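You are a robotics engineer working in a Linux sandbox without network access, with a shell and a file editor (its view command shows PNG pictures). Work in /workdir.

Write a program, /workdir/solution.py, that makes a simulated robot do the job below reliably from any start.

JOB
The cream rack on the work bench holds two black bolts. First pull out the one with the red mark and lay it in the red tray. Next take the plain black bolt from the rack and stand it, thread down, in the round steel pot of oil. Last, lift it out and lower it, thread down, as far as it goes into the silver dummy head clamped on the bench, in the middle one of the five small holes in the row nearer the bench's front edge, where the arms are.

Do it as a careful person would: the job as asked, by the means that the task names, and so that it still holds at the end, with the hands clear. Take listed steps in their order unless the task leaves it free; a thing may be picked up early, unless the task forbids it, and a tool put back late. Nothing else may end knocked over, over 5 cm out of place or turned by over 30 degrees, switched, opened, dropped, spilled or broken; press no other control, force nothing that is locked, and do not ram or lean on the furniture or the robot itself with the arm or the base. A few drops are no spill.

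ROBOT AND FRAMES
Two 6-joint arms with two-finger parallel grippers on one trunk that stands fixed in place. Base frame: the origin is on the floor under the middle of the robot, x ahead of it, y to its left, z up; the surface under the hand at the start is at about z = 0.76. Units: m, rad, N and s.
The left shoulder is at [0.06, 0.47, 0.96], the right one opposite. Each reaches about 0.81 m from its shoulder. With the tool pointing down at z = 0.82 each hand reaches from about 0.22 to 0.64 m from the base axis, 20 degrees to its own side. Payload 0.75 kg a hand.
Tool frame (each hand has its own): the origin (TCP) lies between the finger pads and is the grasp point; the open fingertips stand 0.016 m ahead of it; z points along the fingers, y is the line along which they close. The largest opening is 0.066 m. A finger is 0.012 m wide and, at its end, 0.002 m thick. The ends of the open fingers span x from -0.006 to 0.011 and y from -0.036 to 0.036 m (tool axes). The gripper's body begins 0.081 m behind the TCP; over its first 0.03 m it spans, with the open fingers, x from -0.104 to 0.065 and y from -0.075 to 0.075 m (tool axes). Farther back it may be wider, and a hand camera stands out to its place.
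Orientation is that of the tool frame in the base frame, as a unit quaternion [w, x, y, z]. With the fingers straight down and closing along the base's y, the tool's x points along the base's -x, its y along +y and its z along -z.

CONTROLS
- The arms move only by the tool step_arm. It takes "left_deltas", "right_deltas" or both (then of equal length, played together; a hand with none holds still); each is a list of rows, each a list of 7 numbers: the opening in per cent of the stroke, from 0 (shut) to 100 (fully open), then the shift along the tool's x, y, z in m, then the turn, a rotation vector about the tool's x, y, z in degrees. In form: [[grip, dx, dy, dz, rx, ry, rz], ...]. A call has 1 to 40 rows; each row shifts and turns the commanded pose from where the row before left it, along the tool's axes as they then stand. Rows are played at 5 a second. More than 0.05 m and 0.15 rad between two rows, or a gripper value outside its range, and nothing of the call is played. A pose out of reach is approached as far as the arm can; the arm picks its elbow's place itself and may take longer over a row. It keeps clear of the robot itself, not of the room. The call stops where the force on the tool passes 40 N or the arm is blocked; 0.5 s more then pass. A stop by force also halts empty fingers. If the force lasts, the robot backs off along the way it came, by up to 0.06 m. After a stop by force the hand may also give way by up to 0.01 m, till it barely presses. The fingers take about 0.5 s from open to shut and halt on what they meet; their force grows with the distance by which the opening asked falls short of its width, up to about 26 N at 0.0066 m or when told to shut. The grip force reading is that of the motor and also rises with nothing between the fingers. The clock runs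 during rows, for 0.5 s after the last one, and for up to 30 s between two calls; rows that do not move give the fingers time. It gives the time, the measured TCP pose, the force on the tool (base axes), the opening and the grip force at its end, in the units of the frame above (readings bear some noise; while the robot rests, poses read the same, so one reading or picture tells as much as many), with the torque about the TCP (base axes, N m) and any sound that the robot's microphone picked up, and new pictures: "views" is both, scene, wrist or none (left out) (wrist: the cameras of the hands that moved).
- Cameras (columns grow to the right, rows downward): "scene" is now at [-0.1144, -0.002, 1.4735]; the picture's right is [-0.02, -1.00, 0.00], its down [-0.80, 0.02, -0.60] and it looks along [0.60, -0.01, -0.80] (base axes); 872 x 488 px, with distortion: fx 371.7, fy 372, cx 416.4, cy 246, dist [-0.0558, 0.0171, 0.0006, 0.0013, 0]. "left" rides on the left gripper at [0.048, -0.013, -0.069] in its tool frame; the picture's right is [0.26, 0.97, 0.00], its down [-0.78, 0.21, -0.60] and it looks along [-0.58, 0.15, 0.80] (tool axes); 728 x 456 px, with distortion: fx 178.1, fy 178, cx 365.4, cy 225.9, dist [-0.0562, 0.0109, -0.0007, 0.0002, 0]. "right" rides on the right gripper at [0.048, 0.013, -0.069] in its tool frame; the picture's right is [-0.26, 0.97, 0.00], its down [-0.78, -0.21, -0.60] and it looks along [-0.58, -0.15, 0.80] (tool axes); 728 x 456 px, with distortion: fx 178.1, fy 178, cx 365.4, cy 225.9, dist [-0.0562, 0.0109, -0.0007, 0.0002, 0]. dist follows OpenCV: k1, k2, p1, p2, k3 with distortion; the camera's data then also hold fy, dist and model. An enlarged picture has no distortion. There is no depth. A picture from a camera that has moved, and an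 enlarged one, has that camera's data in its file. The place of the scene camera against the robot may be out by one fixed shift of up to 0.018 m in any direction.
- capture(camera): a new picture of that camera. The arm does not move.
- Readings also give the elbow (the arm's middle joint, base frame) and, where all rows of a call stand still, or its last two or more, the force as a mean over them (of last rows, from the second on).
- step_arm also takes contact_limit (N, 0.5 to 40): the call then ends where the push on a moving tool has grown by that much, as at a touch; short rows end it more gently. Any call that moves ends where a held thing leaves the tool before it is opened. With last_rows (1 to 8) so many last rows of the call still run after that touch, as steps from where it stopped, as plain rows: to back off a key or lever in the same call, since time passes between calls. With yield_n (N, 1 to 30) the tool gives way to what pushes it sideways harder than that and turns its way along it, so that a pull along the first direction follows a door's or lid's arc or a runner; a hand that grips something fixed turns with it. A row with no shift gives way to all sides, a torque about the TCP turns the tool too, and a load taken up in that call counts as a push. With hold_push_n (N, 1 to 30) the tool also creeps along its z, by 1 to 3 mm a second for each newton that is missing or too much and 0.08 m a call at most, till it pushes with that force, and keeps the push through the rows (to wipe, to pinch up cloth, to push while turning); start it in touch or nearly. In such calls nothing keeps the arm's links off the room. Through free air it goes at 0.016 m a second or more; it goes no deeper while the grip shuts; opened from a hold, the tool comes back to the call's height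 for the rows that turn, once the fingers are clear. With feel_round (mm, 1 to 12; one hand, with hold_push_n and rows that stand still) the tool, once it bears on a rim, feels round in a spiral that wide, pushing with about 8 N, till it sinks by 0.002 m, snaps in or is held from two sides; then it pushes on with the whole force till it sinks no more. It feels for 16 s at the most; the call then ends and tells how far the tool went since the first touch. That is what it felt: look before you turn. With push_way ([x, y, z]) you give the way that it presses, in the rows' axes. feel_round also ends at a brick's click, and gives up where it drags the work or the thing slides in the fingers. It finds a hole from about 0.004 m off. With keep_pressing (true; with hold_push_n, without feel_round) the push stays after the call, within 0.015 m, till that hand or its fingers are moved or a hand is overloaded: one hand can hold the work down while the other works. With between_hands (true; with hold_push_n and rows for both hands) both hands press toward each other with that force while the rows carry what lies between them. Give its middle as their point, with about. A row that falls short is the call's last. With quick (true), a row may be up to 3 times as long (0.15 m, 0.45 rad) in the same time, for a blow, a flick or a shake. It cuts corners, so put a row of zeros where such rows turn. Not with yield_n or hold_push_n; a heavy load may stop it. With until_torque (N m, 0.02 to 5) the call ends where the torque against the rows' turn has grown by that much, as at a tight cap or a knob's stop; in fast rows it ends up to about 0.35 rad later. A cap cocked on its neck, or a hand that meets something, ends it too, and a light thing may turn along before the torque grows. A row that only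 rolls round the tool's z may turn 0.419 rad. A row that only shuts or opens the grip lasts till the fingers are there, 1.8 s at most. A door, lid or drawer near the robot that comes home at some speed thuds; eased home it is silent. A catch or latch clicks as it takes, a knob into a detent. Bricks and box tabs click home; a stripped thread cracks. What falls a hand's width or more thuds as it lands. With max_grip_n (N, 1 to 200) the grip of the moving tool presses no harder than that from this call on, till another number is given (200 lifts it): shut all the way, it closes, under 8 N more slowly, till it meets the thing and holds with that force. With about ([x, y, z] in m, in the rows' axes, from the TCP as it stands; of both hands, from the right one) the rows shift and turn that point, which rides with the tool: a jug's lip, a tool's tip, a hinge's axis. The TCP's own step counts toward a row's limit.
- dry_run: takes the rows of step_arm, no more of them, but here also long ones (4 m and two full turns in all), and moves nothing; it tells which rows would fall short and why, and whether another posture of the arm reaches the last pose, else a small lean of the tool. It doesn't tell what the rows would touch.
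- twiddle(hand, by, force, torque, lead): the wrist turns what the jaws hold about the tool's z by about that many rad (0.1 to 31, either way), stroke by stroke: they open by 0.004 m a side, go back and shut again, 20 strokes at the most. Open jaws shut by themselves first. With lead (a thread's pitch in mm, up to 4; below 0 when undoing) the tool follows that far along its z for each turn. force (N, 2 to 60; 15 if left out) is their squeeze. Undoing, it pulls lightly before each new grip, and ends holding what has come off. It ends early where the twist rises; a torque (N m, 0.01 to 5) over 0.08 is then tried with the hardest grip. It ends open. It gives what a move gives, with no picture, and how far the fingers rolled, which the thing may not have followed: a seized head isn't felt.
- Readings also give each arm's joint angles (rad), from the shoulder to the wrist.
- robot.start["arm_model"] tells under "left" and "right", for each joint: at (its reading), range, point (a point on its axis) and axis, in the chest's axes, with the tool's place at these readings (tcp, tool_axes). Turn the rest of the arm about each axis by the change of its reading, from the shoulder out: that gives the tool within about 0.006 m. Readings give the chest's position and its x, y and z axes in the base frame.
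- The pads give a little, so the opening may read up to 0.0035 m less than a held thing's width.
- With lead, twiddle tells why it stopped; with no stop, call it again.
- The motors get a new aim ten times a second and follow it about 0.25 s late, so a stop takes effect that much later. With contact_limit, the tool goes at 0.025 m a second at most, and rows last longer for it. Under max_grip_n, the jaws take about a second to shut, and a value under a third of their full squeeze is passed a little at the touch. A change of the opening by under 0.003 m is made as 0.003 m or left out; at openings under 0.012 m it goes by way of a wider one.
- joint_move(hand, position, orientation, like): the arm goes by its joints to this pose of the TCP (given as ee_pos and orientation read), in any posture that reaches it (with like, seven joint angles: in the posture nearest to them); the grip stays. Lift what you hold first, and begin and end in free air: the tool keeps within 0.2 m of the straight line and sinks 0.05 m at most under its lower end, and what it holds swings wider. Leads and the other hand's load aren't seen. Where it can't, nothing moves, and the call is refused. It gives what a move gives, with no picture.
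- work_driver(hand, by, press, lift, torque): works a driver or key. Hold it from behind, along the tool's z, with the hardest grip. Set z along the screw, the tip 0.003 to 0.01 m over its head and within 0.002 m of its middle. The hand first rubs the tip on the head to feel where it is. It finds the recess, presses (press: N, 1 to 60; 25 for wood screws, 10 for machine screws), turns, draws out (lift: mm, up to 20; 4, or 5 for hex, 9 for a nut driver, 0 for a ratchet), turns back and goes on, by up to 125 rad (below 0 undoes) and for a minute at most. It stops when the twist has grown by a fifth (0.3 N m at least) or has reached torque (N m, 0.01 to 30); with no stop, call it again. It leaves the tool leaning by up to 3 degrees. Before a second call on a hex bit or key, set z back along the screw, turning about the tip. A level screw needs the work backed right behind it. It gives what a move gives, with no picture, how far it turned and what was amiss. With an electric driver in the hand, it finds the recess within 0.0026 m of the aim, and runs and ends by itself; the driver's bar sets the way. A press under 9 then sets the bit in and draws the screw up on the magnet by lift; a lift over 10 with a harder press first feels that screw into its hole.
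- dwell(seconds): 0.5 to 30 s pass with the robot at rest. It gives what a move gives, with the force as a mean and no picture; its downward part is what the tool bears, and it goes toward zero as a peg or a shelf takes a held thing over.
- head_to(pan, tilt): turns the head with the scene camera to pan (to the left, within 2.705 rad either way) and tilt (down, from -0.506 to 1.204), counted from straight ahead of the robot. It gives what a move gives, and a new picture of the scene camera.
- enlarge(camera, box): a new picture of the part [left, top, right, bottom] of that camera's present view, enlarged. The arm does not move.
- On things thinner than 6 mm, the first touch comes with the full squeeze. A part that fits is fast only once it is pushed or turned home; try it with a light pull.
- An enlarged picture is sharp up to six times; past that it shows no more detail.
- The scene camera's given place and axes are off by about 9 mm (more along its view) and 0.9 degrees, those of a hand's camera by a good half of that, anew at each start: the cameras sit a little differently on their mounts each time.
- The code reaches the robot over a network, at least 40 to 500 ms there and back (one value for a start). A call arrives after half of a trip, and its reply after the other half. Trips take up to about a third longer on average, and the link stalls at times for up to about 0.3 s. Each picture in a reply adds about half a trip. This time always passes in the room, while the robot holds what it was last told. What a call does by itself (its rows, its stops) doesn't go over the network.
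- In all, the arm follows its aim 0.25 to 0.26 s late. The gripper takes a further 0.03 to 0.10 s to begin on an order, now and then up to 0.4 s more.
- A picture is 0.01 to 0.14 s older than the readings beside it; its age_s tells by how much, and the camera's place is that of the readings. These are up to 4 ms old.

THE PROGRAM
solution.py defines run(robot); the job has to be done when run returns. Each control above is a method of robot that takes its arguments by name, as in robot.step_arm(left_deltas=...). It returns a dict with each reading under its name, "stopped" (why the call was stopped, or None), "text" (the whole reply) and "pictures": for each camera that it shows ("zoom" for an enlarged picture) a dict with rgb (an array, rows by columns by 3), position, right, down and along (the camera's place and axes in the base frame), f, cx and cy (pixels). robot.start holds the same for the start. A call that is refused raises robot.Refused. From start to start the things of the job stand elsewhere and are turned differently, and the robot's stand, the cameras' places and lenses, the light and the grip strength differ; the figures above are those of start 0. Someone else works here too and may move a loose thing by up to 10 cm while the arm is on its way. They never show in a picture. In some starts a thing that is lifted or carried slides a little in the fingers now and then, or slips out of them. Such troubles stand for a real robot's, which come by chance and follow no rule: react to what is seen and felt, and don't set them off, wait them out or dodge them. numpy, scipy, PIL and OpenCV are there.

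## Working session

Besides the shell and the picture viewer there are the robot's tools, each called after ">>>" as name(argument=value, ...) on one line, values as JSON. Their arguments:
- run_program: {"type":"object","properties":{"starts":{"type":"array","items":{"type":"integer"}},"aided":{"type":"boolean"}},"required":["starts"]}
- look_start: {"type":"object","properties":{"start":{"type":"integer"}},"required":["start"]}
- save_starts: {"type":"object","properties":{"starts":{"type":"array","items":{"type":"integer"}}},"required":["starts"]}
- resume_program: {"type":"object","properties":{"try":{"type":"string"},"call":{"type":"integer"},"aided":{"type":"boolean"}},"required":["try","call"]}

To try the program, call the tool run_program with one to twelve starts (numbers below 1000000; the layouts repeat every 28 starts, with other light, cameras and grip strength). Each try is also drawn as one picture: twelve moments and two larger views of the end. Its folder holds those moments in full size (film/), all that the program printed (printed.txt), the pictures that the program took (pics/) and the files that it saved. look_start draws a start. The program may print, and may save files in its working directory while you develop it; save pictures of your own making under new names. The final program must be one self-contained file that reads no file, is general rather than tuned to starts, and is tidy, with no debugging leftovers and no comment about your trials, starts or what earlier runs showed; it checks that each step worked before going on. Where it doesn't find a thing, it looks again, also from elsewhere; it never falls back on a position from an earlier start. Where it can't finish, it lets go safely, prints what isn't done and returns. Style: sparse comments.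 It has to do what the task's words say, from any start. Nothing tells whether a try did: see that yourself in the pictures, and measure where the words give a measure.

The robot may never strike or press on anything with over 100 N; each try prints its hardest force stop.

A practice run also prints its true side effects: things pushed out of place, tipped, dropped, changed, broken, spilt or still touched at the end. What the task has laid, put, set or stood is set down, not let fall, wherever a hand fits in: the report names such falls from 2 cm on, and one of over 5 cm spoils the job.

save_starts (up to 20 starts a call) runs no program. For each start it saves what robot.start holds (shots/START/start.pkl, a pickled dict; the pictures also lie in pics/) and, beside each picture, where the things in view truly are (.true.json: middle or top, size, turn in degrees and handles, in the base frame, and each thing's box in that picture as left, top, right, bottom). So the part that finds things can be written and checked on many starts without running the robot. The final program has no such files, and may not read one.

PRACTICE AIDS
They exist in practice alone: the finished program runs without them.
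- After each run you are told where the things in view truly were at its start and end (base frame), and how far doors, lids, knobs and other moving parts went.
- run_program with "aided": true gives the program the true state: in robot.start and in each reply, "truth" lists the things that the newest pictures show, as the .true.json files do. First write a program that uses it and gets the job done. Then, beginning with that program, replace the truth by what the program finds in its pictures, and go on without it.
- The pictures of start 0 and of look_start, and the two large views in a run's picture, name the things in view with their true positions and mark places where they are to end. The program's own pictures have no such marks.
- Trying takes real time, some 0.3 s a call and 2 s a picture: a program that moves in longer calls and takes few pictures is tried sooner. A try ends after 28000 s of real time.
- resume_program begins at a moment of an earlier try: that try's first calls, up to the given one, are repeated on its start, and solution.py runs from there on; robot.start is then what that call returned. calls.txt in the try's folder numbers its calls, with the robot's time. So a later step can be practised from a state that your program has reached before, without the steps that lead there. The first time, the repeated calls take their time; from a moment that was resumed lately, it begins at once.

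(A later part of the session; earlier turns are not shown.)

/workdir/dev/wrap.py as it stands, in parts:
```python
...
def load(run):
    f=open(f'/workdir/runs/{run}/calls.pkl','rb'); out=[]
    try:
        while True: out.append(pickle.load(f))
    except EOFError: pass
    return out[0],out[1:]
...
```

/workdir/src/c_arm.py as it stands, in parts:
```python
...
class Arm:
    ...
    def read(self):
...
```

```bash
cd /workdir; cat src/c_arm.py src/d_cell.py dev/wrap.py dev/e1.py dev/mk.sh
```

```text
# ---------------------------------------------------------------- arms

class Arm:
    """One arm. Each joint is aimed past its goal by as much as it sticks and sags."""

    SAG = np.array([0, -0.2, -0.17, -0.4, -0.3, 0]) * DEG
    FRICTION = np.array([0.22, 0.35, 0.3, 0.4, 0.25, 0.35]) * DEG
    LOAD_FRICTION = np.array([0, 0.12, 0.1, 0, 0, 0]) * DEG

    def __init__(self, cell, hand):
        self.cell, self.hand = cell, hand
        self.read()
        self.aim = self.q.copy()
        self.opening = STROKE
        self.bias = np.zeros((2, 6))
        self.held = None

    def read(self):
        reply, hand = self.cell.reply, self.hand
        q = np.delete(reply[hand + '_joint angles'], 2) * SIGN[hand]
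        w, x, y, z = reply[hand + '_orientation']
        T = frame(reply[hand + '_ee_pos'], Rotation.from_quat([x, y, z, w]).as_matrix())
        weight = np.r_[[5.0] * 3, [0.5] * 3]
        J = slopes(lambda v: weight * gap(T, forward(hand, v)), q)
        self.q = q - np.linalg.solve(J.T @ J + np.eye(6), J.T @ (weight * gap(T, forward(hand, q))))
        self.width = reply[hand + '_width']
        self.force = np.array(reply[hand + '_contact_force'])

    @property
    def tool(self):
        return self.cell.cal.links(self.hand, self.q)[2]

    def boxes(self):
        return arm_boxes(self.hand, self.cell.cal.links(self.hand, self.q), self.width)

    def lag(self, q, way):
        load = gravity_load(self.hand, q)
        return (self.SAG * load + way * (self.FRICTION + self.LOAD_FRICTION * np.abs(load))
                + self.bias[0] * (1 - way) / 2 + self.bias[1] * (1 + way) / 2)

    def learn_lag(self, way):
        miss = np.clip(self.aim - self.q - self.lag(self.q, way), -0.5 * DEG, 0.5 * DEG)
        self.bias = np.clip(self.bias + miss * np.array([way < -0.9, way > 0.9]), -1.5 * DEG, 1.5 * DEG)

    def play(self, aims, rest=1, **options):
        """Play one row for each aim. Gives the reason for a stop, or None."""
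        grip = float(np.clip(100 * self.opening / STROKE, 0, 100))
        poses = [forward(self.hand, q) for q in [self.aim, *aims]]
        rows = []
        for A, B in zip(poses, poses[1:]):
            step = gap(A, B)
            parts = int(max(np.linalg.norm(step[:3]) / 0.04, np.linalg.norm(step[3:]) / 0.12)) + 1
            for k in range(parts):
                step = gap(between(A, B, k / parts), between(A, B, (k + 1) / parts))
                rows.append([grip, *step[:3].tolist(), *(step[3:] / DEG).tolist()])
        rows += [[grip, 0, 0, 0, 0, 0, 0]] * rest
        for first in range(0, len(rows), 40):
            stop = self.cell.call('step_arm', views='none', **{self.hand + '_deltas': rows[first:first + 40]}, **options)
            if stop:
                self.aim = self.q + self.lag(self.q, np.zeros(6))
                return stop
        if len(aims):
            self.aim = aims[-1]
        return None

    def swing(self, q):
        """Go by the joints, through free air."""
        aim = q + self.lag(q, np.tanh((q - self.q) / (0.5 * DEG)))
        T = forward(self.hand, aim)
        x, y, z, w = Rotation.from_matrix(T[:3, :3]).as_quat()
        stop = self.cell.call('joint_move', hand=self.hand, position=T[:3, 3].tolist(),
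                              orientation=[float(v) for v in (w, x, y, z)],
                              like=np.insert(aim * SIGN[self.hand], 2, 0).tolist())
        self.aim = self.q + self.lag(self.q, np.zeros(6)) if stop else aim
        return stop

    def glide(self, T, step=0.012, free=True, **options):
        """Move the tool along a straight line to T."""
        start = self.tool
        way_to_go = gap(start, T)
        count = int(max(np.linalg.norm(way_to_go[:3]), 0.3 * np.linalg.norm(way_to_go[3:])) / step) + 1
        q, aims = self.q, []
        for k in range(1, count + 1):
            previous, q = q, self.cell.cal.joints_for(self.hand, between(start, T, k / count), q)
            way = np.tanh((q - previous) * count / (0.1 * DEG))
            aims.append(q + self.lag(q, way))
        stop = self.play(aims, **options)
        if free and not stop:
            self.learn_lag(way)
        return stop

    def settle(self, T, tolerance=0.001, point=(0, 0, 0), tries=8):
        """Bring the tool to T, judged at the TCP and at that point of the tool frame."""
        goal = self.cell.cal.joints_for(self.hand, T, self.q)
        marks = np.array([(0, 0, 0), point, (0, 0.03, -0.03)])
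        for _ in range(tries):
            if np.linalg.norm(apply(self.tool, marks) - apply(T, marks), axis=1).max() < tolerance:
                return True
            error = goal - self.q
            way = np.sign(error) * (np.abs(error) > tolerance * np.array([0.4, 0.4, 0.5, 1.5, 1.0, 3.0]))
            if self.play([goal + self.lag(goal, way)]):
                return False
            self.learn_lag(way)
        return np.linalg.norm(apply(self.tool, marks) - apply(T, marks), axis=1).max() < tolerance

    def grip(self, opening, **options):
        self.opening = opening
        return self.play([], rest=3, **options)


# ---------------------------------------------------------------- the cell

class Cell:
    """The robot with what it knows of the bench."""

    def __init__(self, robot):
        self.robot = robot
        self.reply = robot.start
        self.cal = Calibration()
        self.arms = {hand: Arm(self, hand) for hand in HANDS}
        self.lens = {name: View(name, picture) for name, picture in robot.start['pictures'].items()}
        self.mount = {hand: inverse(forward(hand, arm.q)) @ self.lens[hand].reading for hand, arm in self.arms.items()}
        self.tray = self.pot = None
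        self.bolts = {}

    def call(self, control, **arguments):
        self.reply = getattr(self.robot, control)(**arguments)
        for arm in self.arms.values():
            arm.read()
        return self.reply['stopped']

    def joints(self, camera):
        return self.arms[camera].q if camera in self.arms else None

    def placed(self, view):
        view.pose = self.cal.camera(view.camera, view.reading, self.joints(view.camera))
        return view

    def turn_head(self, pan, tilt):
        self.call('head_to', pan=pan, tilt=tilt)
        self.lens['scene'] = View('scene', self.reply['pictures']['scene'])
        return self.placed(self.lens['scene'])

    def aimed(self, camera):
        """The camera's lens at its present pose."""
        if camera in self.arms:
            self.lens[camera].reading = forward(camera, self.arms[camera].q) @ self.mount[camera]
        return self.placed(self.lens[camera])

    def look(self, camera, points=None, margin=0.02):
        """A new picture, enlarged round the points if they fill only a part of it."""
        if points is not None:
            lens = self.aimed(camera)
            points = np.reshape(points, (-1, 3))
            size = np.array(lens.grey.shape[::-1])
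            pixels, pad = lens.project(points), margin * lens.scale(points)[:, None]
            low, high = np.clip((pixels - pad).min(0), 0, size), np.clip((pixels + pad).max(0), 0, size)
            half = size / 2 * max(((high - low) / size).max(), 1 / 6)
            if half[0] < 0.4 * size[0]:
                middle = np.clip((low + high) / 2, half, size - half)
                corners = np.r_[middle - half, middle + half].round().astype(int).tolist()
                return self.placed(View(camera, self.robot.enlarge(camera=camera, box=corners)['pictures']['zoom']))
        return self.placed(View(camera, self.robot.capture(camera=camera)['pictures'][camera]))

    def learn(self, view):
        return self.cal.learn(view, self.joints(view.camera))

    # Obstacles

    def fixtures(self):
        head, rack = self.cal.place('head'), self.cal.place('rack')
        room = np.eye(4)
        return [box(room, (-1, -2, 0), (2, 2, BENCH)),
                box(room, (-0.5, -0.7, 0), (0.185, 0.7, 0.835)),
                *(box(frame(SHOULDER[hand]), (-0.085, -0.085, -0.2), (0.085, 0.085, 0.03)) for hand in HANDS),
                box(head, (-0.1, -0.245, -0.2), (0.12, 0.225, 0)),
                box(head, (-0.125, -0.25, -0.2), (-0.1, 0.25, -0.06)),
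                box(head, (-0.125, -0.19, -0.2), (-0.085, -0.12, 0.014)),
                box(head, (-0.125, 0.15, -0.2), (-0.085, 0.25, 0.014)),
                box(head, (-0.19, 0.235, -0.2), (0.2, 0.8, -0.095)),
                box(head, (-0.15, 0.255, -0.2), (0.2, 0.8, 0.185)),
                box(rack, (-0.125, -0.044, -0.1), (0.125, 0.044, 0)),
                box(rack, (-0.13, -0.21, -0.1), (0.16, -0.075, 0.025)),
                box(rack, (0.02, -0.21, -0.1), (0.16, -0.075, 0.07))]

    def survey(self):
        """Find the head and the rack with the scene camera."""
        for pan in (0.0, -0.25, 0.25):
            self.turn_head(pan, 0.85)
            views = [self.look('scene', [(0.42, y, 0.83), (0.8, y, 0.87)], 0.03) for y in (-0.25, 0.12)]
            found = {name: find_pattern(views, name, top) for name, top in (('head', HEAD_TOP), ('rack', RACK_TOP))}
            if all(found.values()):
                break
        else:
            raise Trouble('the dummy head or the rack is not in sight')
        for name, top in (('head', HEAD_TOP), ('rack', RACK_TOP)):
            x, y, yaw = found[name]
            self.cal.x[self.cal.PART[name]] = x, y, top, yaw
        if not self.learn(self.look('scene', self.cal.holes()[:, :3], 0.03)):
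            raise Trouble('the holes of the head and the rack cannot be measured')


import sys, pickle, time, numpy as np
class Proxy:
    def __init__(s, robot):
        s._r=robot; s.start=robot.start; s.Refused=robot.Refused; s.n=0
        s.f=open('calls.pkl','wb'); pickle.dump(robot.start,s.f); s.last=robot.start
    def __getattr__(s,name):
        def call(**k):
            try: r=getattr(s._r,name)(**k)
            except s.Refused as e:
                pickle.dump((name,k,('refused',str(e))),s.f); s.f.flush(); log('REFUSED',name,e); raise
            s.n+=1; pickle.dump((name,k,r),s.f); s.f.flush(); s.last=r
            if r.get('stopped'): log('STOP #%d'%s.n,name,r['stopped'])
            return r
        return call
_log=None
def log(*a):
    global _log
    if _log is None: _log=open('log.txt','w',buffering=1)
    print(*a,file=_log)
np.set_printoptions(suppress=True,linewidth=200,precision=4)
def load(run):
    f=open(f'/workdir/runs/{run}/calls.pkl','rb'); out=[]
    try:
        while True: out.append(pickle.load(f))
    except EOFError: pass
    return out[0],out[1:]
class Replay:
    class Refused(Exception): pass
    def __init__(s,run):
        s.start,s.calls=load(run); s.n=0
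    def __getattr__(s,name):
        def call(**k):
            n,kk,r=s.calls[s.n]
            assert n==name,(s.n,n,name)
            if isinstance(r,tuple): s.calls.pop(s.n); raise s.Refused(r[1])
            s.n+=1; s.last=r
            return r
        return call
from core import *
from wrap import *
def park(hand): 
    p=np.array([0.29,0.42 if hand=='left' else -0.42,1.1]); return posture_near(hand,pointing(p,bearing(hand,p),80*DEG),np.zeros(6))
def main(robot):
    c=Cell(robot); L=[]
    for h in HANDS: c.arms[h].swing(park(h))
    t=time.time(); c.survey(); log('survey',c.cal.x[:8],time.time()-t)
    H=c.cal.place('head')[:3,3]; rng=np.random.default_rng(0)
    for h in HANDS:
        a=c.arms[h]
        for i in range(14):
            while True:
                p=np.array([rng.uniform(0.33,0.58), H[1]+(rng.uniform(-0.35,0.05) if h=='right' else rng.uniform(-0.15,0.12)), rng.uniform(0.98,1.08)])
                T=pointing(p,bearing(h,p)+rng.uniform(-0.4,0.4),rng.uniform(15,90)*DEG,rng.uniform(-0.9,0.9))
                q=posture_near(h,T,np.zeros(6))
                if q is not None and abs(q[4])>0.3 and abs(q[3])<1.4 and all(clearance(arm_points(h,links(h,a.q+(q-a.q)*k),0.066),c.fixtures())>0.07 for k in np.linspace(0.2,1,8)): break
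            q0=a.q; a.swing(q); L.append((h,q0,a.aim,a.q))
            c.call('dwell',seconds=0.5)
            v=c.look(h); b=v.pose; t=time.time(); ok=c.learn(v); g=gap(b,v.pose)
            log(h,i,ok,'q',(a.q/DEG).round(),'innov',(g[:3]*1000).round(1),(g[3:]/DEG).round(2),'%.2f'%(time.time()-t))
            if i%3==2:
                P=c.cal.holes()[:,:3]; P=P[v.shows(P,20)]; P=P[np.argsort(np.linalg.norm(P-v.eye,axis=1))[:7]]
                z=c.look(h,P,0.03); ok=c.learn(z); g=gap(v.pose,z.pose); log('   zoom',ok,z.f,(g[:3]*1000).round(1),(g[3:]/DEG).round(2))
            if i>=8:
                T=shifted(a.tool,rng.normal(size=3)*0.003); n=robot.n; ok=a.settle(T,0.0005); log('   settle',ok,robot.n-n,(gap(T,a.tool)[:3]*1000).round(1),(a.bias/DEG).round(1).tolist())
        a.swing(park(h))
    log(c.cal.x[:17])
    for h in HANDS:
        f=c.cal.x[c.cal.PART[h]]; log(h,'base',f[:3]*1000,f[3:5]/DEG,'off',f[5:11]/DEG,'sag',f[11:14]/DEG,'len',f[14:17]*1000,'cam',f[17:20]*1000,f[20:]/DEG)
    pickle.dump(L,open('lag.pkl','wb'))
#!/bin/bash
cd /workdir; cat src/[a-z]_*.py > dev/core.py
```

```bash
cd /workdir; ls shots/0 shots/0/pics; cat shots/0/pics/000_scene.true.json | head -c 3500; ls runs runs/007_start6; cat dev/base.py
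```

```text
shots/0:
pics
start.pkl

shots/0/pics:
000_left.json
000_left.png
000_left.true.json
000_right.json
000_right.png
000_right.true.json
000_scene.json
000_scene.png
000_scene.true.json
{"time_s": 0.0, "things": [{"name": "red-marked reject bolt", "centre": [0.55, -0.312, 0.837], "size": [0.019, 0.019, 0.142], "yaw": 48.0, "tilt": 0, "foot_top_z": [0.766, 0.908], "box": [539, 156, 556, 189]}, {"name": "reject tray", "top": [0.302, 0.04, 0.764], "size": [0.164, 0.104], "yaw": -42.0}, {"name": "head bolt", "centre": [0.5, -0.268, 0.837], "size": [0.019, 0.019, 0.142], "yaw": -90.0, "tilt": 0, "foot_top_z": [0.766, 0.908], "box": [526, 171, 541, 204]}, {"name": "steel oil pot", "centre": [0.335, -0.163, 0.79], "size": [0.08, 0.078, 0.06], "yaw": -160.0, "tilt": 0, "foot_top_z": [0.76, 0.82], "box": [473, 245, 513, 290]}, {"name": "black run-in button", "centre": [0.515, -0.402, 0.836], "handles": [[0.515, -0.402, 0.841]], "moves": "slides", "axis": [0.0, 0.0, -1.0], "now": -0.0, "shut_open": [0.0, 0.004], "box": [580, 187, 590, 196]}, {"name": "green run-out button", "centre": [0.515, -0.462, 0.836], "handles": [[0.515, -0.462, 0.841]], "moves": "slides", "axis": [0.0, 0.0, -1.0], "now": -0.0, "shut_open": [0.0, 0.004], "box": [604, 187, 616, 196]}, {"name": "red parts tray", "centre": [0.302, 0.04, 0.78], "size": [0.17, 0.11, 0.04], "yaw": -42.0, "tilt": 0, "foot_top_z": [0.76, 0.8], "box": [350, 243, 441, 330]}, {"name": "bolt rack", "centre": [0.6, -0.29, 0.79], "size": [0.088, 0.25, 0.06], "yaw": -90.0, "tilt": 0, "foot_top_z": [0.76, 0.82], "box": [500, 141, 558, 226]}, {"name": "main switch", "centre": [0.655, -0.432, 0.844], "handles": [[0.655, -0.432, 0.851]], "moves": "turns", "axis": [0.0, 0.0, -1.0], "pivot": [0.655, -0.432, 0.833], "now": 90.0, "shut_open":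 [0.0, 90.0], "box": [572, 139, 590, 159]}, {"name": "dummy head on the bench", "centre": [0.63, 0.033, 0.843], "size": [0.468, 0.236, 0.088], "yaw": -90.0, "tilt": 0, "foot_top_z": [0.799, 0.887], "box": [294, 122, 502, 207]}, {"name": "probe tool zero button", "centre": [0.518, 0.403, 1.016], "handles": [[0.518, 0.403, 1.021]], "moves": "slides", "axis": [0.0, 0.0, -1.0], "now": -0.0, "shut_open": [0.0, 0.004]}]}runs:
003_start0
004_start0
004_start28
005_start0
006_start6
007_start6

runs/007_start6:
calls.pkl
calls.txt
film
film.png
log.txt
pics
printed.txt
solution.py
import numpy as np, pickle
from scipy.spatial.transform import Rotation as Rot
UP = np.array([0,0,1.0])
SH = {'left': np.array([0.06,0.47,0.96]), 'right': np.array([0.06,-0.47,0.96])}
def rot(v): return Rot.from_rotvec(v).as_matrix()
def rvec(R): return Rot.from_matrix(R).as_rotvec()
def unit(v): return np.asarray(v,float)/np.linalg.norm(v)
def pose(r, h):
    q = r[h+'_orientation']
    return np.array(r[h+'_ee_pos']), Rot.from_quat([q[1], q[2], q[3], q[0]]).as_matrix()
def tool(az, pitch, roll=0):
    z = np.array([np.cos(az)*np.cos(pitch), np.sin(az)*np.cos(pitch), -np.sin(pitch)])
    y = np.array([-np.sin(az), np.cos(az), 0])
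    return np.column_stack([np.cross(y,z), y, z]) @ rot([0,0,roll])
def azim(h,p): d=np.asarray(p)-SH[h]; return np.arctan2(d[1],d[0])
def rows_to(p0, R0, p1, R1, grip=100, step=0.035, turn=0.12):
    rv = rvec(R0.T @ R1)
    n = int(max(1, np.ceil(np.linalg.norm(p1-p0)/step), np.ceil(np.linalg.norm(rv)/turn)))
    rows = []; R = R0
    for i in range(n):
        d = R.T @ (p1-p0)/n
        rows.append([grip, *map(float, d), *map(float, np.degrees(rv/n))])
        R = R @ rot(rv/n)
    return rows
def fk(model, q):
    R=np.eye(3); t=np.zeros(3)
    for a,p,q0,qi in zip(model['axis'],model['point'],model['at'],q):
        a=np.array(a); p=np.array(p)
        if not a.any(): continue
        Ri=rot(unit(a)*(qi-q0))
        t=t+R@(p-Ri@p); R=R@Ri
    return t+R@np.array(model['tcp'])+[0,0,0.96], R@np.array(model['tool_axes']).T
class Dev:
    def __init__(s, robot):
        s.robot=robot; s.r=robot.start; s.log=[]
        s.cmd={h:pose(s.r,h) for h in SH}; s.grip={h:100 for h in SH}
    def step(s,h,rows,**k):
        k.setdefault('views','none')
        s.r=s.robot.step_arm(**{h+'_deltas':rows},**k)
        if s.r['stopped']: print('STOP',s.r['stopped'])
        return s.r
    def go(s,h,p,R,grip=None,step=0.035,hold=1,**k):
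        if grip is not None: s.grip[h]=grip
        p=np.array(p,float)
        rows=rows_to(*s.cmd[h],p,R,s.grip[h],step)+[[s.grip[h],0,0,0,0,0,0]]*hold
        while len(rows)>40:
            s.step(h,rows[:40]); rows=rows[40:]
        s.step(h,rows,**k); s.cmd[h]=(p,R)
        s.show(h)
        return s.r
    def show(s,h):
        pm,Rm=pose(s.r,h); p,R=s.cmd[h]
        print('%5.1f'%s.r['t'],h,p.round(3),'err',((pm-p)*1000).round(1),np.degrees(rvec(Rm@R.T)).round(1),'q',np.degrees(s.r[h+'_joint angles']).round(0)[[0,1,3,4,5,6]],'F',s.r[h+'_contact_force'],'w',s.r[h+'_width'],s.r[h+'_gripper_force'])
def proj(pic,P):
    d=np.asarray(P)-pic['position']; z=d@pic['along']
    x,y=(d@pic['right'])/z,(d@pic['down'])/z
    if 'dist' in pic:
        k1,k2,p1,p2,k3=pic['dist']; r2=x*x+y*y; k=1+k1*r2+k2*r2**2+k3*r2**3
        x,y=x*k+2*p1*x*y+p2*(r2+2*x*x), y*k+p1*(r2+2*y*y)+2*p2*x*y
    return np.stack([pic['cx']+pic['f']*x, pic['cy']+pic.get('fy',pic['f'])*y],-1)
J=[0,1,3,4,5,6]
def chain(model,q):
    R=np.eye(3); t=np.zeros(3); A=[];P=[]
    for j,qj in zip(J,q):
        a=unit(model['axis'][j]); p=np.array(model['point'][j])+[0,0,0.96]
        A.append(R@a);P.append(t+R@p)
        Ri=rot(a*(qj-model['at'][j])); t=t+R@(p-Ri@p); R=R@Ri
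    return np.array(A),np.array(P),t+R@(np.array(model['tcp'])+[0,0,0.96]),R@np.array(model['tool_axes']).T
def ik(model,p,R,q):
    q=np.array(q,float)
    for i in range(200):
        A,P,t,Rt=chain(model,q); e=np.r_[p-t,0.2*rvec(R@Rt.T)]
        if np.linalg.norm(e)<1e-6: break
        Jm=np.vstack([np.cross(A,t-P).T,0.2*A.T]); dq=Jm.T@np.linalg.solve(Jm@Jm.T+(1e-6+0.1*e@e)*np.eye(6),e)
        q+=dq/max(1,abs(dq).max()/0.3)
    return q
def quat(R): x,y,z,w=Rot.from_matrix(R).as_quat(); return [float(v) for v in (w,x,y,z)]
def q7(q): return [float(v) for v in (q[0],q[1],0,*q[2:])]
def zoom(robot,cam,pic,P,w):
    u,v=proj(pic,P); H,W=pic['rgb'].shape[:2]; h=w*H/W
    u=np.clip(u,w,W-w); v=np.clip(v,h,H-h)
    return robot.enlarge(camera=cam,box=[int(u-w),int(v-h),int(u+w),int(v+h)])['pictures']['zoom']
```

View /workdir/start0/pics/000_scene.png

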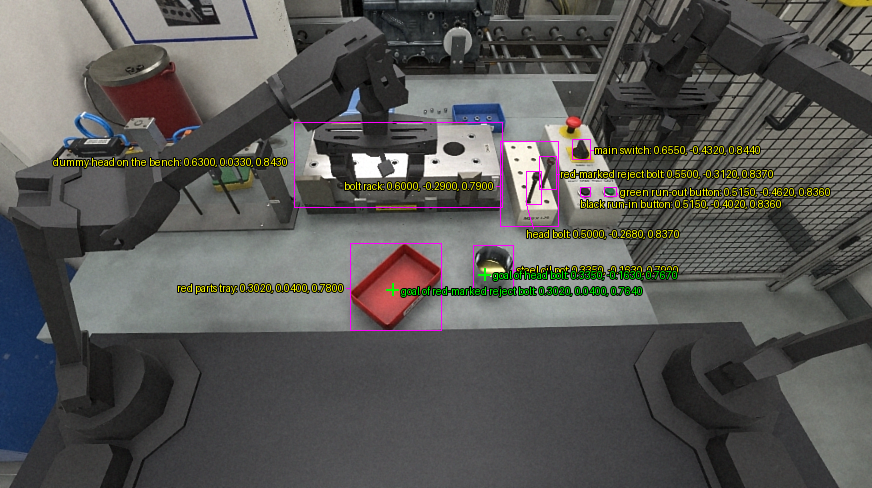

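```bash
cd /workdir; ls runs/003_start0/pics runs/004_start0/pics runs/005_start0/pics| head -150; cat runs/007_start6/printed.txt | head -30; cat dev/e2.py
```

```text
runs/003_start0/pics:
000_left.json
000_left.png
000_right.json
000_right.png
000_scene.json
000_scene.png
005_scene.json
005_scene.png
006_zoom.json
006_zoom.png
007_zoom.json
007_zoom.png
008_zoom.json
008_zoom.png
009_zoom.json
009_zoom.png
010_zoom.json
010_zoom.png

runs/004_start0/pics:
000_left.json
000_left.png
000_right.json
000_right.png
000_scene.json
000_scene.png
002_right.json
002_right.png
004_right.json
004_right.png
005_right.json
005_right.png
006_right.json
006_right.png
008_right.json
008_right.png
009_right.json
009_right.png
010_right.json
010_right.png
012_right.json
012_right.png
013_right.json
013_right.png
014_right.json
014_right.png
016_right.json
016_right.png
017_right.json
017_right.png
018_right.json
018_right.png
020_right.json
020_right.png
021_right.json
021_right.png
022_right.json
022_right.png
024_right.json
024_right.png
025_right.json
025_right.png
026_right.json
026_right.png
028_right.json
028_right.png
029_right.json
029_right.png
031_right.json
031_right.png
034_left.json
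034_left.png
035_left.json
035_left.png
037_left.json
037_left.png
038_left.json
038_left.png
039_left.json
039_left.png
041_left.json
041_left.png
042_left.json
042_left.png
043_left.json
043_left.png
045_left.json
045_left.png
046_left.json
046_left.png
047_left.json
047_left.png
049_left.json
049_left.png
050_left.json
050_left.png
051_left.json
051_left.png
053_left.json
053_left.png
054_left.json
054_left.png
055_left.json
055_left.png
057_left.json
057_left.png
058_left.json
058_left.png
059_left.json
059_left.png
061_left.json
061_left.png
062_left.json
062_left.png

runs/005_start0/pics:
000_left.json
000_left.png
000_right.json
000_right.png
000_scene.json
000_scene.png
073_scene.json
073_scene.png
074_zoom.json
074_zoom.png
076_zoom.json
076_zoom.png
079_zoom.json
079_zoom.png
from core import *
from wrap import *
from e1 import park
def main(robot):
    c=Cell(robot); h='left'; a=c.arms[h]
    c.arms['right'].swing(park('right'))
    p=np.array([0.58,0.1,1.0]); T=pointing(p,bearing(h,p),45*DEG); g=posture_near(h,T,np.zeros(6))
    a.swing(g); a.play([g+a.lag(g,np.zeros(6))])
    mid=a.aim.copy()
    for j,n,st in ((0,10,0.04),(2,16,0.08),(3,10,0.08),(4,12,0.06),(5,10,0.08)):
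        q0=a.q.copy(); out=[]; oth=0
        for s in [1]*n+[-1]*int(n*1.3):
            aim=a.aim.copy(); aim[j]+=s*st*DEG; a.play([aim],rest=0); out.append((a.q-q0)[j]/DEG)
        log('joint',j,'step',st,np.round(out,2).tolist(),'others',((a.q-q0)/DEG).round(2))
        a.play([mid])
    tip=np.array([0.08,0,0.08])
    for step in (0.002,0.005,0.012):
        ups=[posture_near(h,shifted(T,UP*z),g) for z in np.arange(0.024,-0.0001,-step)]
        way=np.sign(g-ups[0])*(abs(g-ups[0])>0.001)
        for i in range(4):
            a.play([ups[0]+a.lag(g,-way)])
            a.play([q+a.lag(g,way) for q in ups])
            e1=(apply(forward(h,a.q),tip)-apply(T,tip))*1000; e=((a.q-g)/DEG).round(2)
            c.call('dwell',seconds=2)
            log('approach',step,e,e1.round(1),'later',((apply(forward(h,a.q),tip)-apply(T,tip))*1000).round(1))
```

```bash
cd /workdir; python3 -c "
from PIL import Image
fs=['runs/003_start0/pics/%03d_zoom.png'%i for i in (6,7,8,9)]
ims=[Image.open(f) for f in fs]
w,h=ims[0].size
m=Image.new('RGB',(2*w,2*h))
for i,im in enumerate(ims): m.paste(im,((i%2)*w,(i//2)*h))
m.save('tmp/m.png'); print(m.size)
"
```

```text
(1744, 974)
```

View /workdir/tmp/m.png

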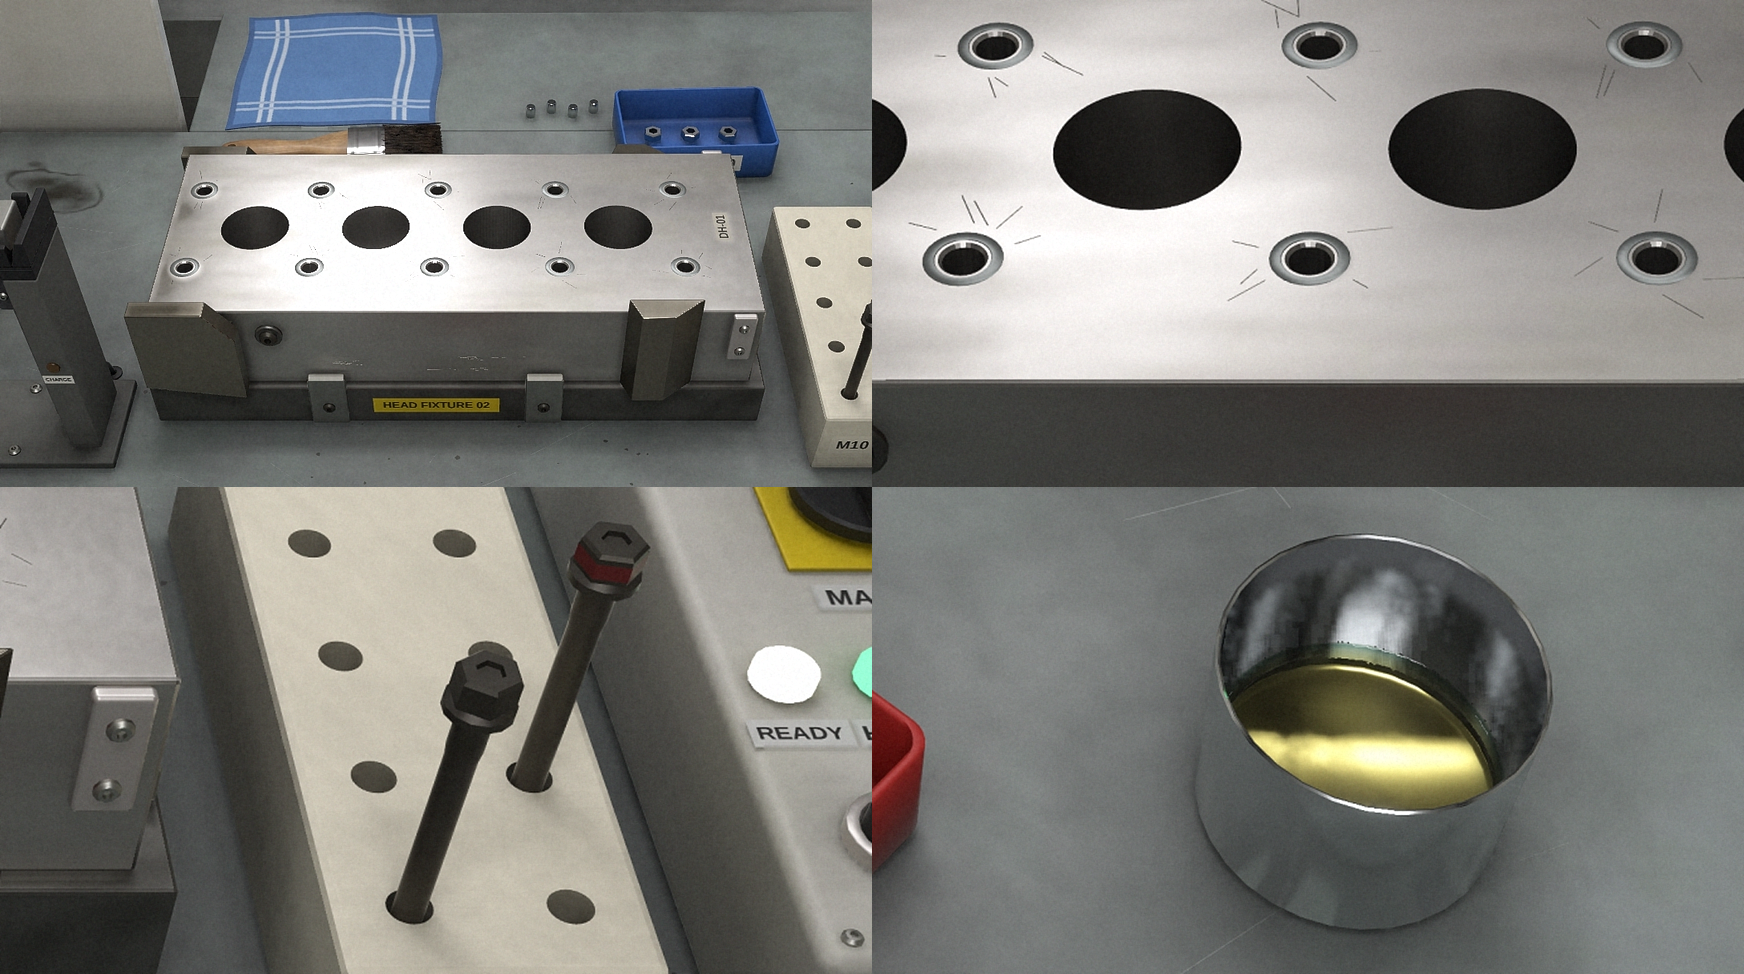

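```bash
cd /workdir; python3 - <<'E'
import pickle,glob,json,numpy as np
s=pickle.load(open('shots/0/start.pkl','rb')); print(s.keys()); print(s['text'][:1500])
print(open('runs/007_start6/calls.txt').read()[:800])
for k in range(28):
    t={x['name']:x for x in json.load(open(f'shots/{k}/pics/000_scene.true.json'))['things']}
    g=lambda n: (t[n]['centre'][:2],t[n]['yaw']) if n in t else None
    print(k,g('red parts tray'),g('steel oil pot')[0] if g('steel oil pot') else None,g('bolt rack'))
E
```

```text
dict_keys(['stopped', 'text', 't', 'left_ee_pos', 'left_orientation', 'left_contact_force', 'left_ft_torque', 'left_width', 'left_gripper_force', 'left_joint angles', 'left_elbow', 'right_ee_pos', 'right_orientation', 'right_contact_force', 'right_ft_torque', 'right_width', 'right_gripper_force', 'right_joint angles', 'right_elbow', 'chest position', 'chest axes', 'head pan, tilt', 'pictures', 'arm_model'])
t: 0.0
left_ee_pos: [0.2867, 0.0489, 1.0837]
left_orientation: [-0.003, 0.001, 1.0, 0.006]
left_contact_force: [-0.3, 0.1, -0.4]
left_ft_torque: [-0.08, -0.03, 0.01]
left_width: 0.066
left_gripper_force: 0.1
left_joint angles: [1.077, 0.489, 0.0, 0.789, 0.0, 1.878, 1.075]
left_elbow: [0.1519, 0.2988, 1.1968]
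right_ee_pos: [0.3631, -0.3476, 1.0798]
right_orientation: [-0.004, -0.001, 1.0, -0.002]
right_contact_force: [-0.9, 0.0, 0.5]
right_ft_torque: [0.04, 0.04, 0.0]
right_width: 0.066
right_gripper_force: 0.0
right_joint angles: [0.384, -0.101, 0.0, 1.621, 0.0, 1.63, 0.382]
right_elbow: [0.0871, -0.4589, 1.2638]
chest position: [0.0001, -0.0001, 0.96]
chest axes: [[1.0, 0.0, 0.0], [0.0, 1.0, 0.0], [0.0, 0.0, 1.0]]
head pan, tilt: [-0.021, 0.925]
1 1.9 s joint_move
2 4.0 s joint_move
3 5.0 s step_arm
4 5.8 s step_arm
5 6.6 s step_arm
6 7.5 s step_arm
7 8.3 s step_arm
8 9.1 s step_arm
9 9.9 s step_arm
10 10.8 s step_arm
11 11.6 s step_arm
12 12.4 s step_arm
13 13.2 s step_arm
14 14.1 s step_arm
15 15.0 s step_arm
16 15.8 s step_arm
17 16.7 s step_arm
18 17.5 s step_arm
19 18.3 s step_arm
20 19.1 s step_arm
21 20.0 s step_arm
22 20.8 s step_arm
23 21.6 s step_arm
24 22.4 s step_arm
25 23.4 s step_arm
26 24.2 s step_arm
27 25.2 s step_arm
28 26.1 s step_arm
29 26.9 s step_arm
30 27.8 s step_arm
31 28.6 s step_arm
32 29.4 s step_arm
33 30.2 s step_arm
34 31.0 s step_arm
35 31.9 s step_arm
36 32.7 s step_arm
37 33.5 s step_arm
38 34.4 s step_arm
39 35.2 s step_arm
40 36.0 s step_arm
41 36.9 s step_arm
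42 37.7 s step_arm
43 38.5 s step_a
0 ([0.302, 0.04], -42.0) [0.335, -0.163] ([0.6, -0.29], -90.0)
1 ([0.374, -0.024], 118.0) [0.358, -0.262] None
2 ([0.375, 0.022], 158.0) [0.343, -0.192] ([0.6, -0.24], -90.0)
3 ([0.369, 0.197], -67.0) [0.292, -0.131] None
4 ([0.292, 0.092], 18.0) [0.442, -0.117] ([0.6, -0.29], -90.0)
5 ([0.343, 0.229], 120.0) [0.404, -0.001] None
6 ([0.369, 0.305], 176.0) [0.418, 0.036] None
7 ([0.369, 0.231], 152.0) [0.4, 0.049] None
8 ([0.292, 0.096], -51.0) [0.301, -0.235] None
9 ([0.388, 0.132], -47.0) [0.363, -0.21] ([0.6, -0.29], -90.0)
10 ([0.327, 0.067], -105.0) [0.42, -0.184] ([0.6, -0.29], -90.0)
11 ([0.354, 0.09], -68.0) [0.364, -0.1] ([0.6, -0.24], -90.0)
12 ([0.377, 0.215], -133.0) [0.306, -0.257] ([0.6, -0.29], -90.0)
13 ([0.286, 0.186], 115.0) [0.298, -0.004] None
14 ([0.379, 0.115], 67.0) [0.407, -0.051] ([0.6, -0.29], -90.0)
15 ([0.321, 0.224], 0.0) [0.305, -0.255] ([0.6, -0.29], -90.0)
16 ([0.323, 0.113], -62.0) [0.353, -0.111] ([0.65, -0.24], -90.0)
17 ([0.31, 0.197], -16.0) [0.307, -0.096] ([0.6, -0.29], -90.0)
18 ([0.367, 0.067], -71.0) [0.353, -0.182] ([0.6, -0.24], -90.0)
19 ([0.415, 0.12], 106.0) [0.297, -0.182] ([0.6, -0.29], -90.0)
20 ([0.305, 0.054], -65.0) [0.377, -0.156] None
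21 ([0.388, 0.104], -110.0) [0.325, -0.186] ([0.6, -0.29], -90.0)
22 ([0.33, 0.201], 156.0) [0.394, -0.263] ([0.6, -0.29], -90.0)
23 ([0.304, 0.179], 108.0) [0.39, -0.123] ([0.6, -0.19], -90.0)
24 ([0.369, 0.063], 59.0) [0.283, -0.151] ([0.6, -0.29], -90.0)
25 ([0.338, 0.206], 107.0) [0.402, -0.108] ([0.6, -0.29], -90.0)
26 ([0.363, 0.06], 66.0) [0.435, -0.115] ([0.6, -0.29], -90.0)
27 ([0.39, 0.096], -2.0) [0.291, -0.056] ([0.6, -0.19], -90.0)
```

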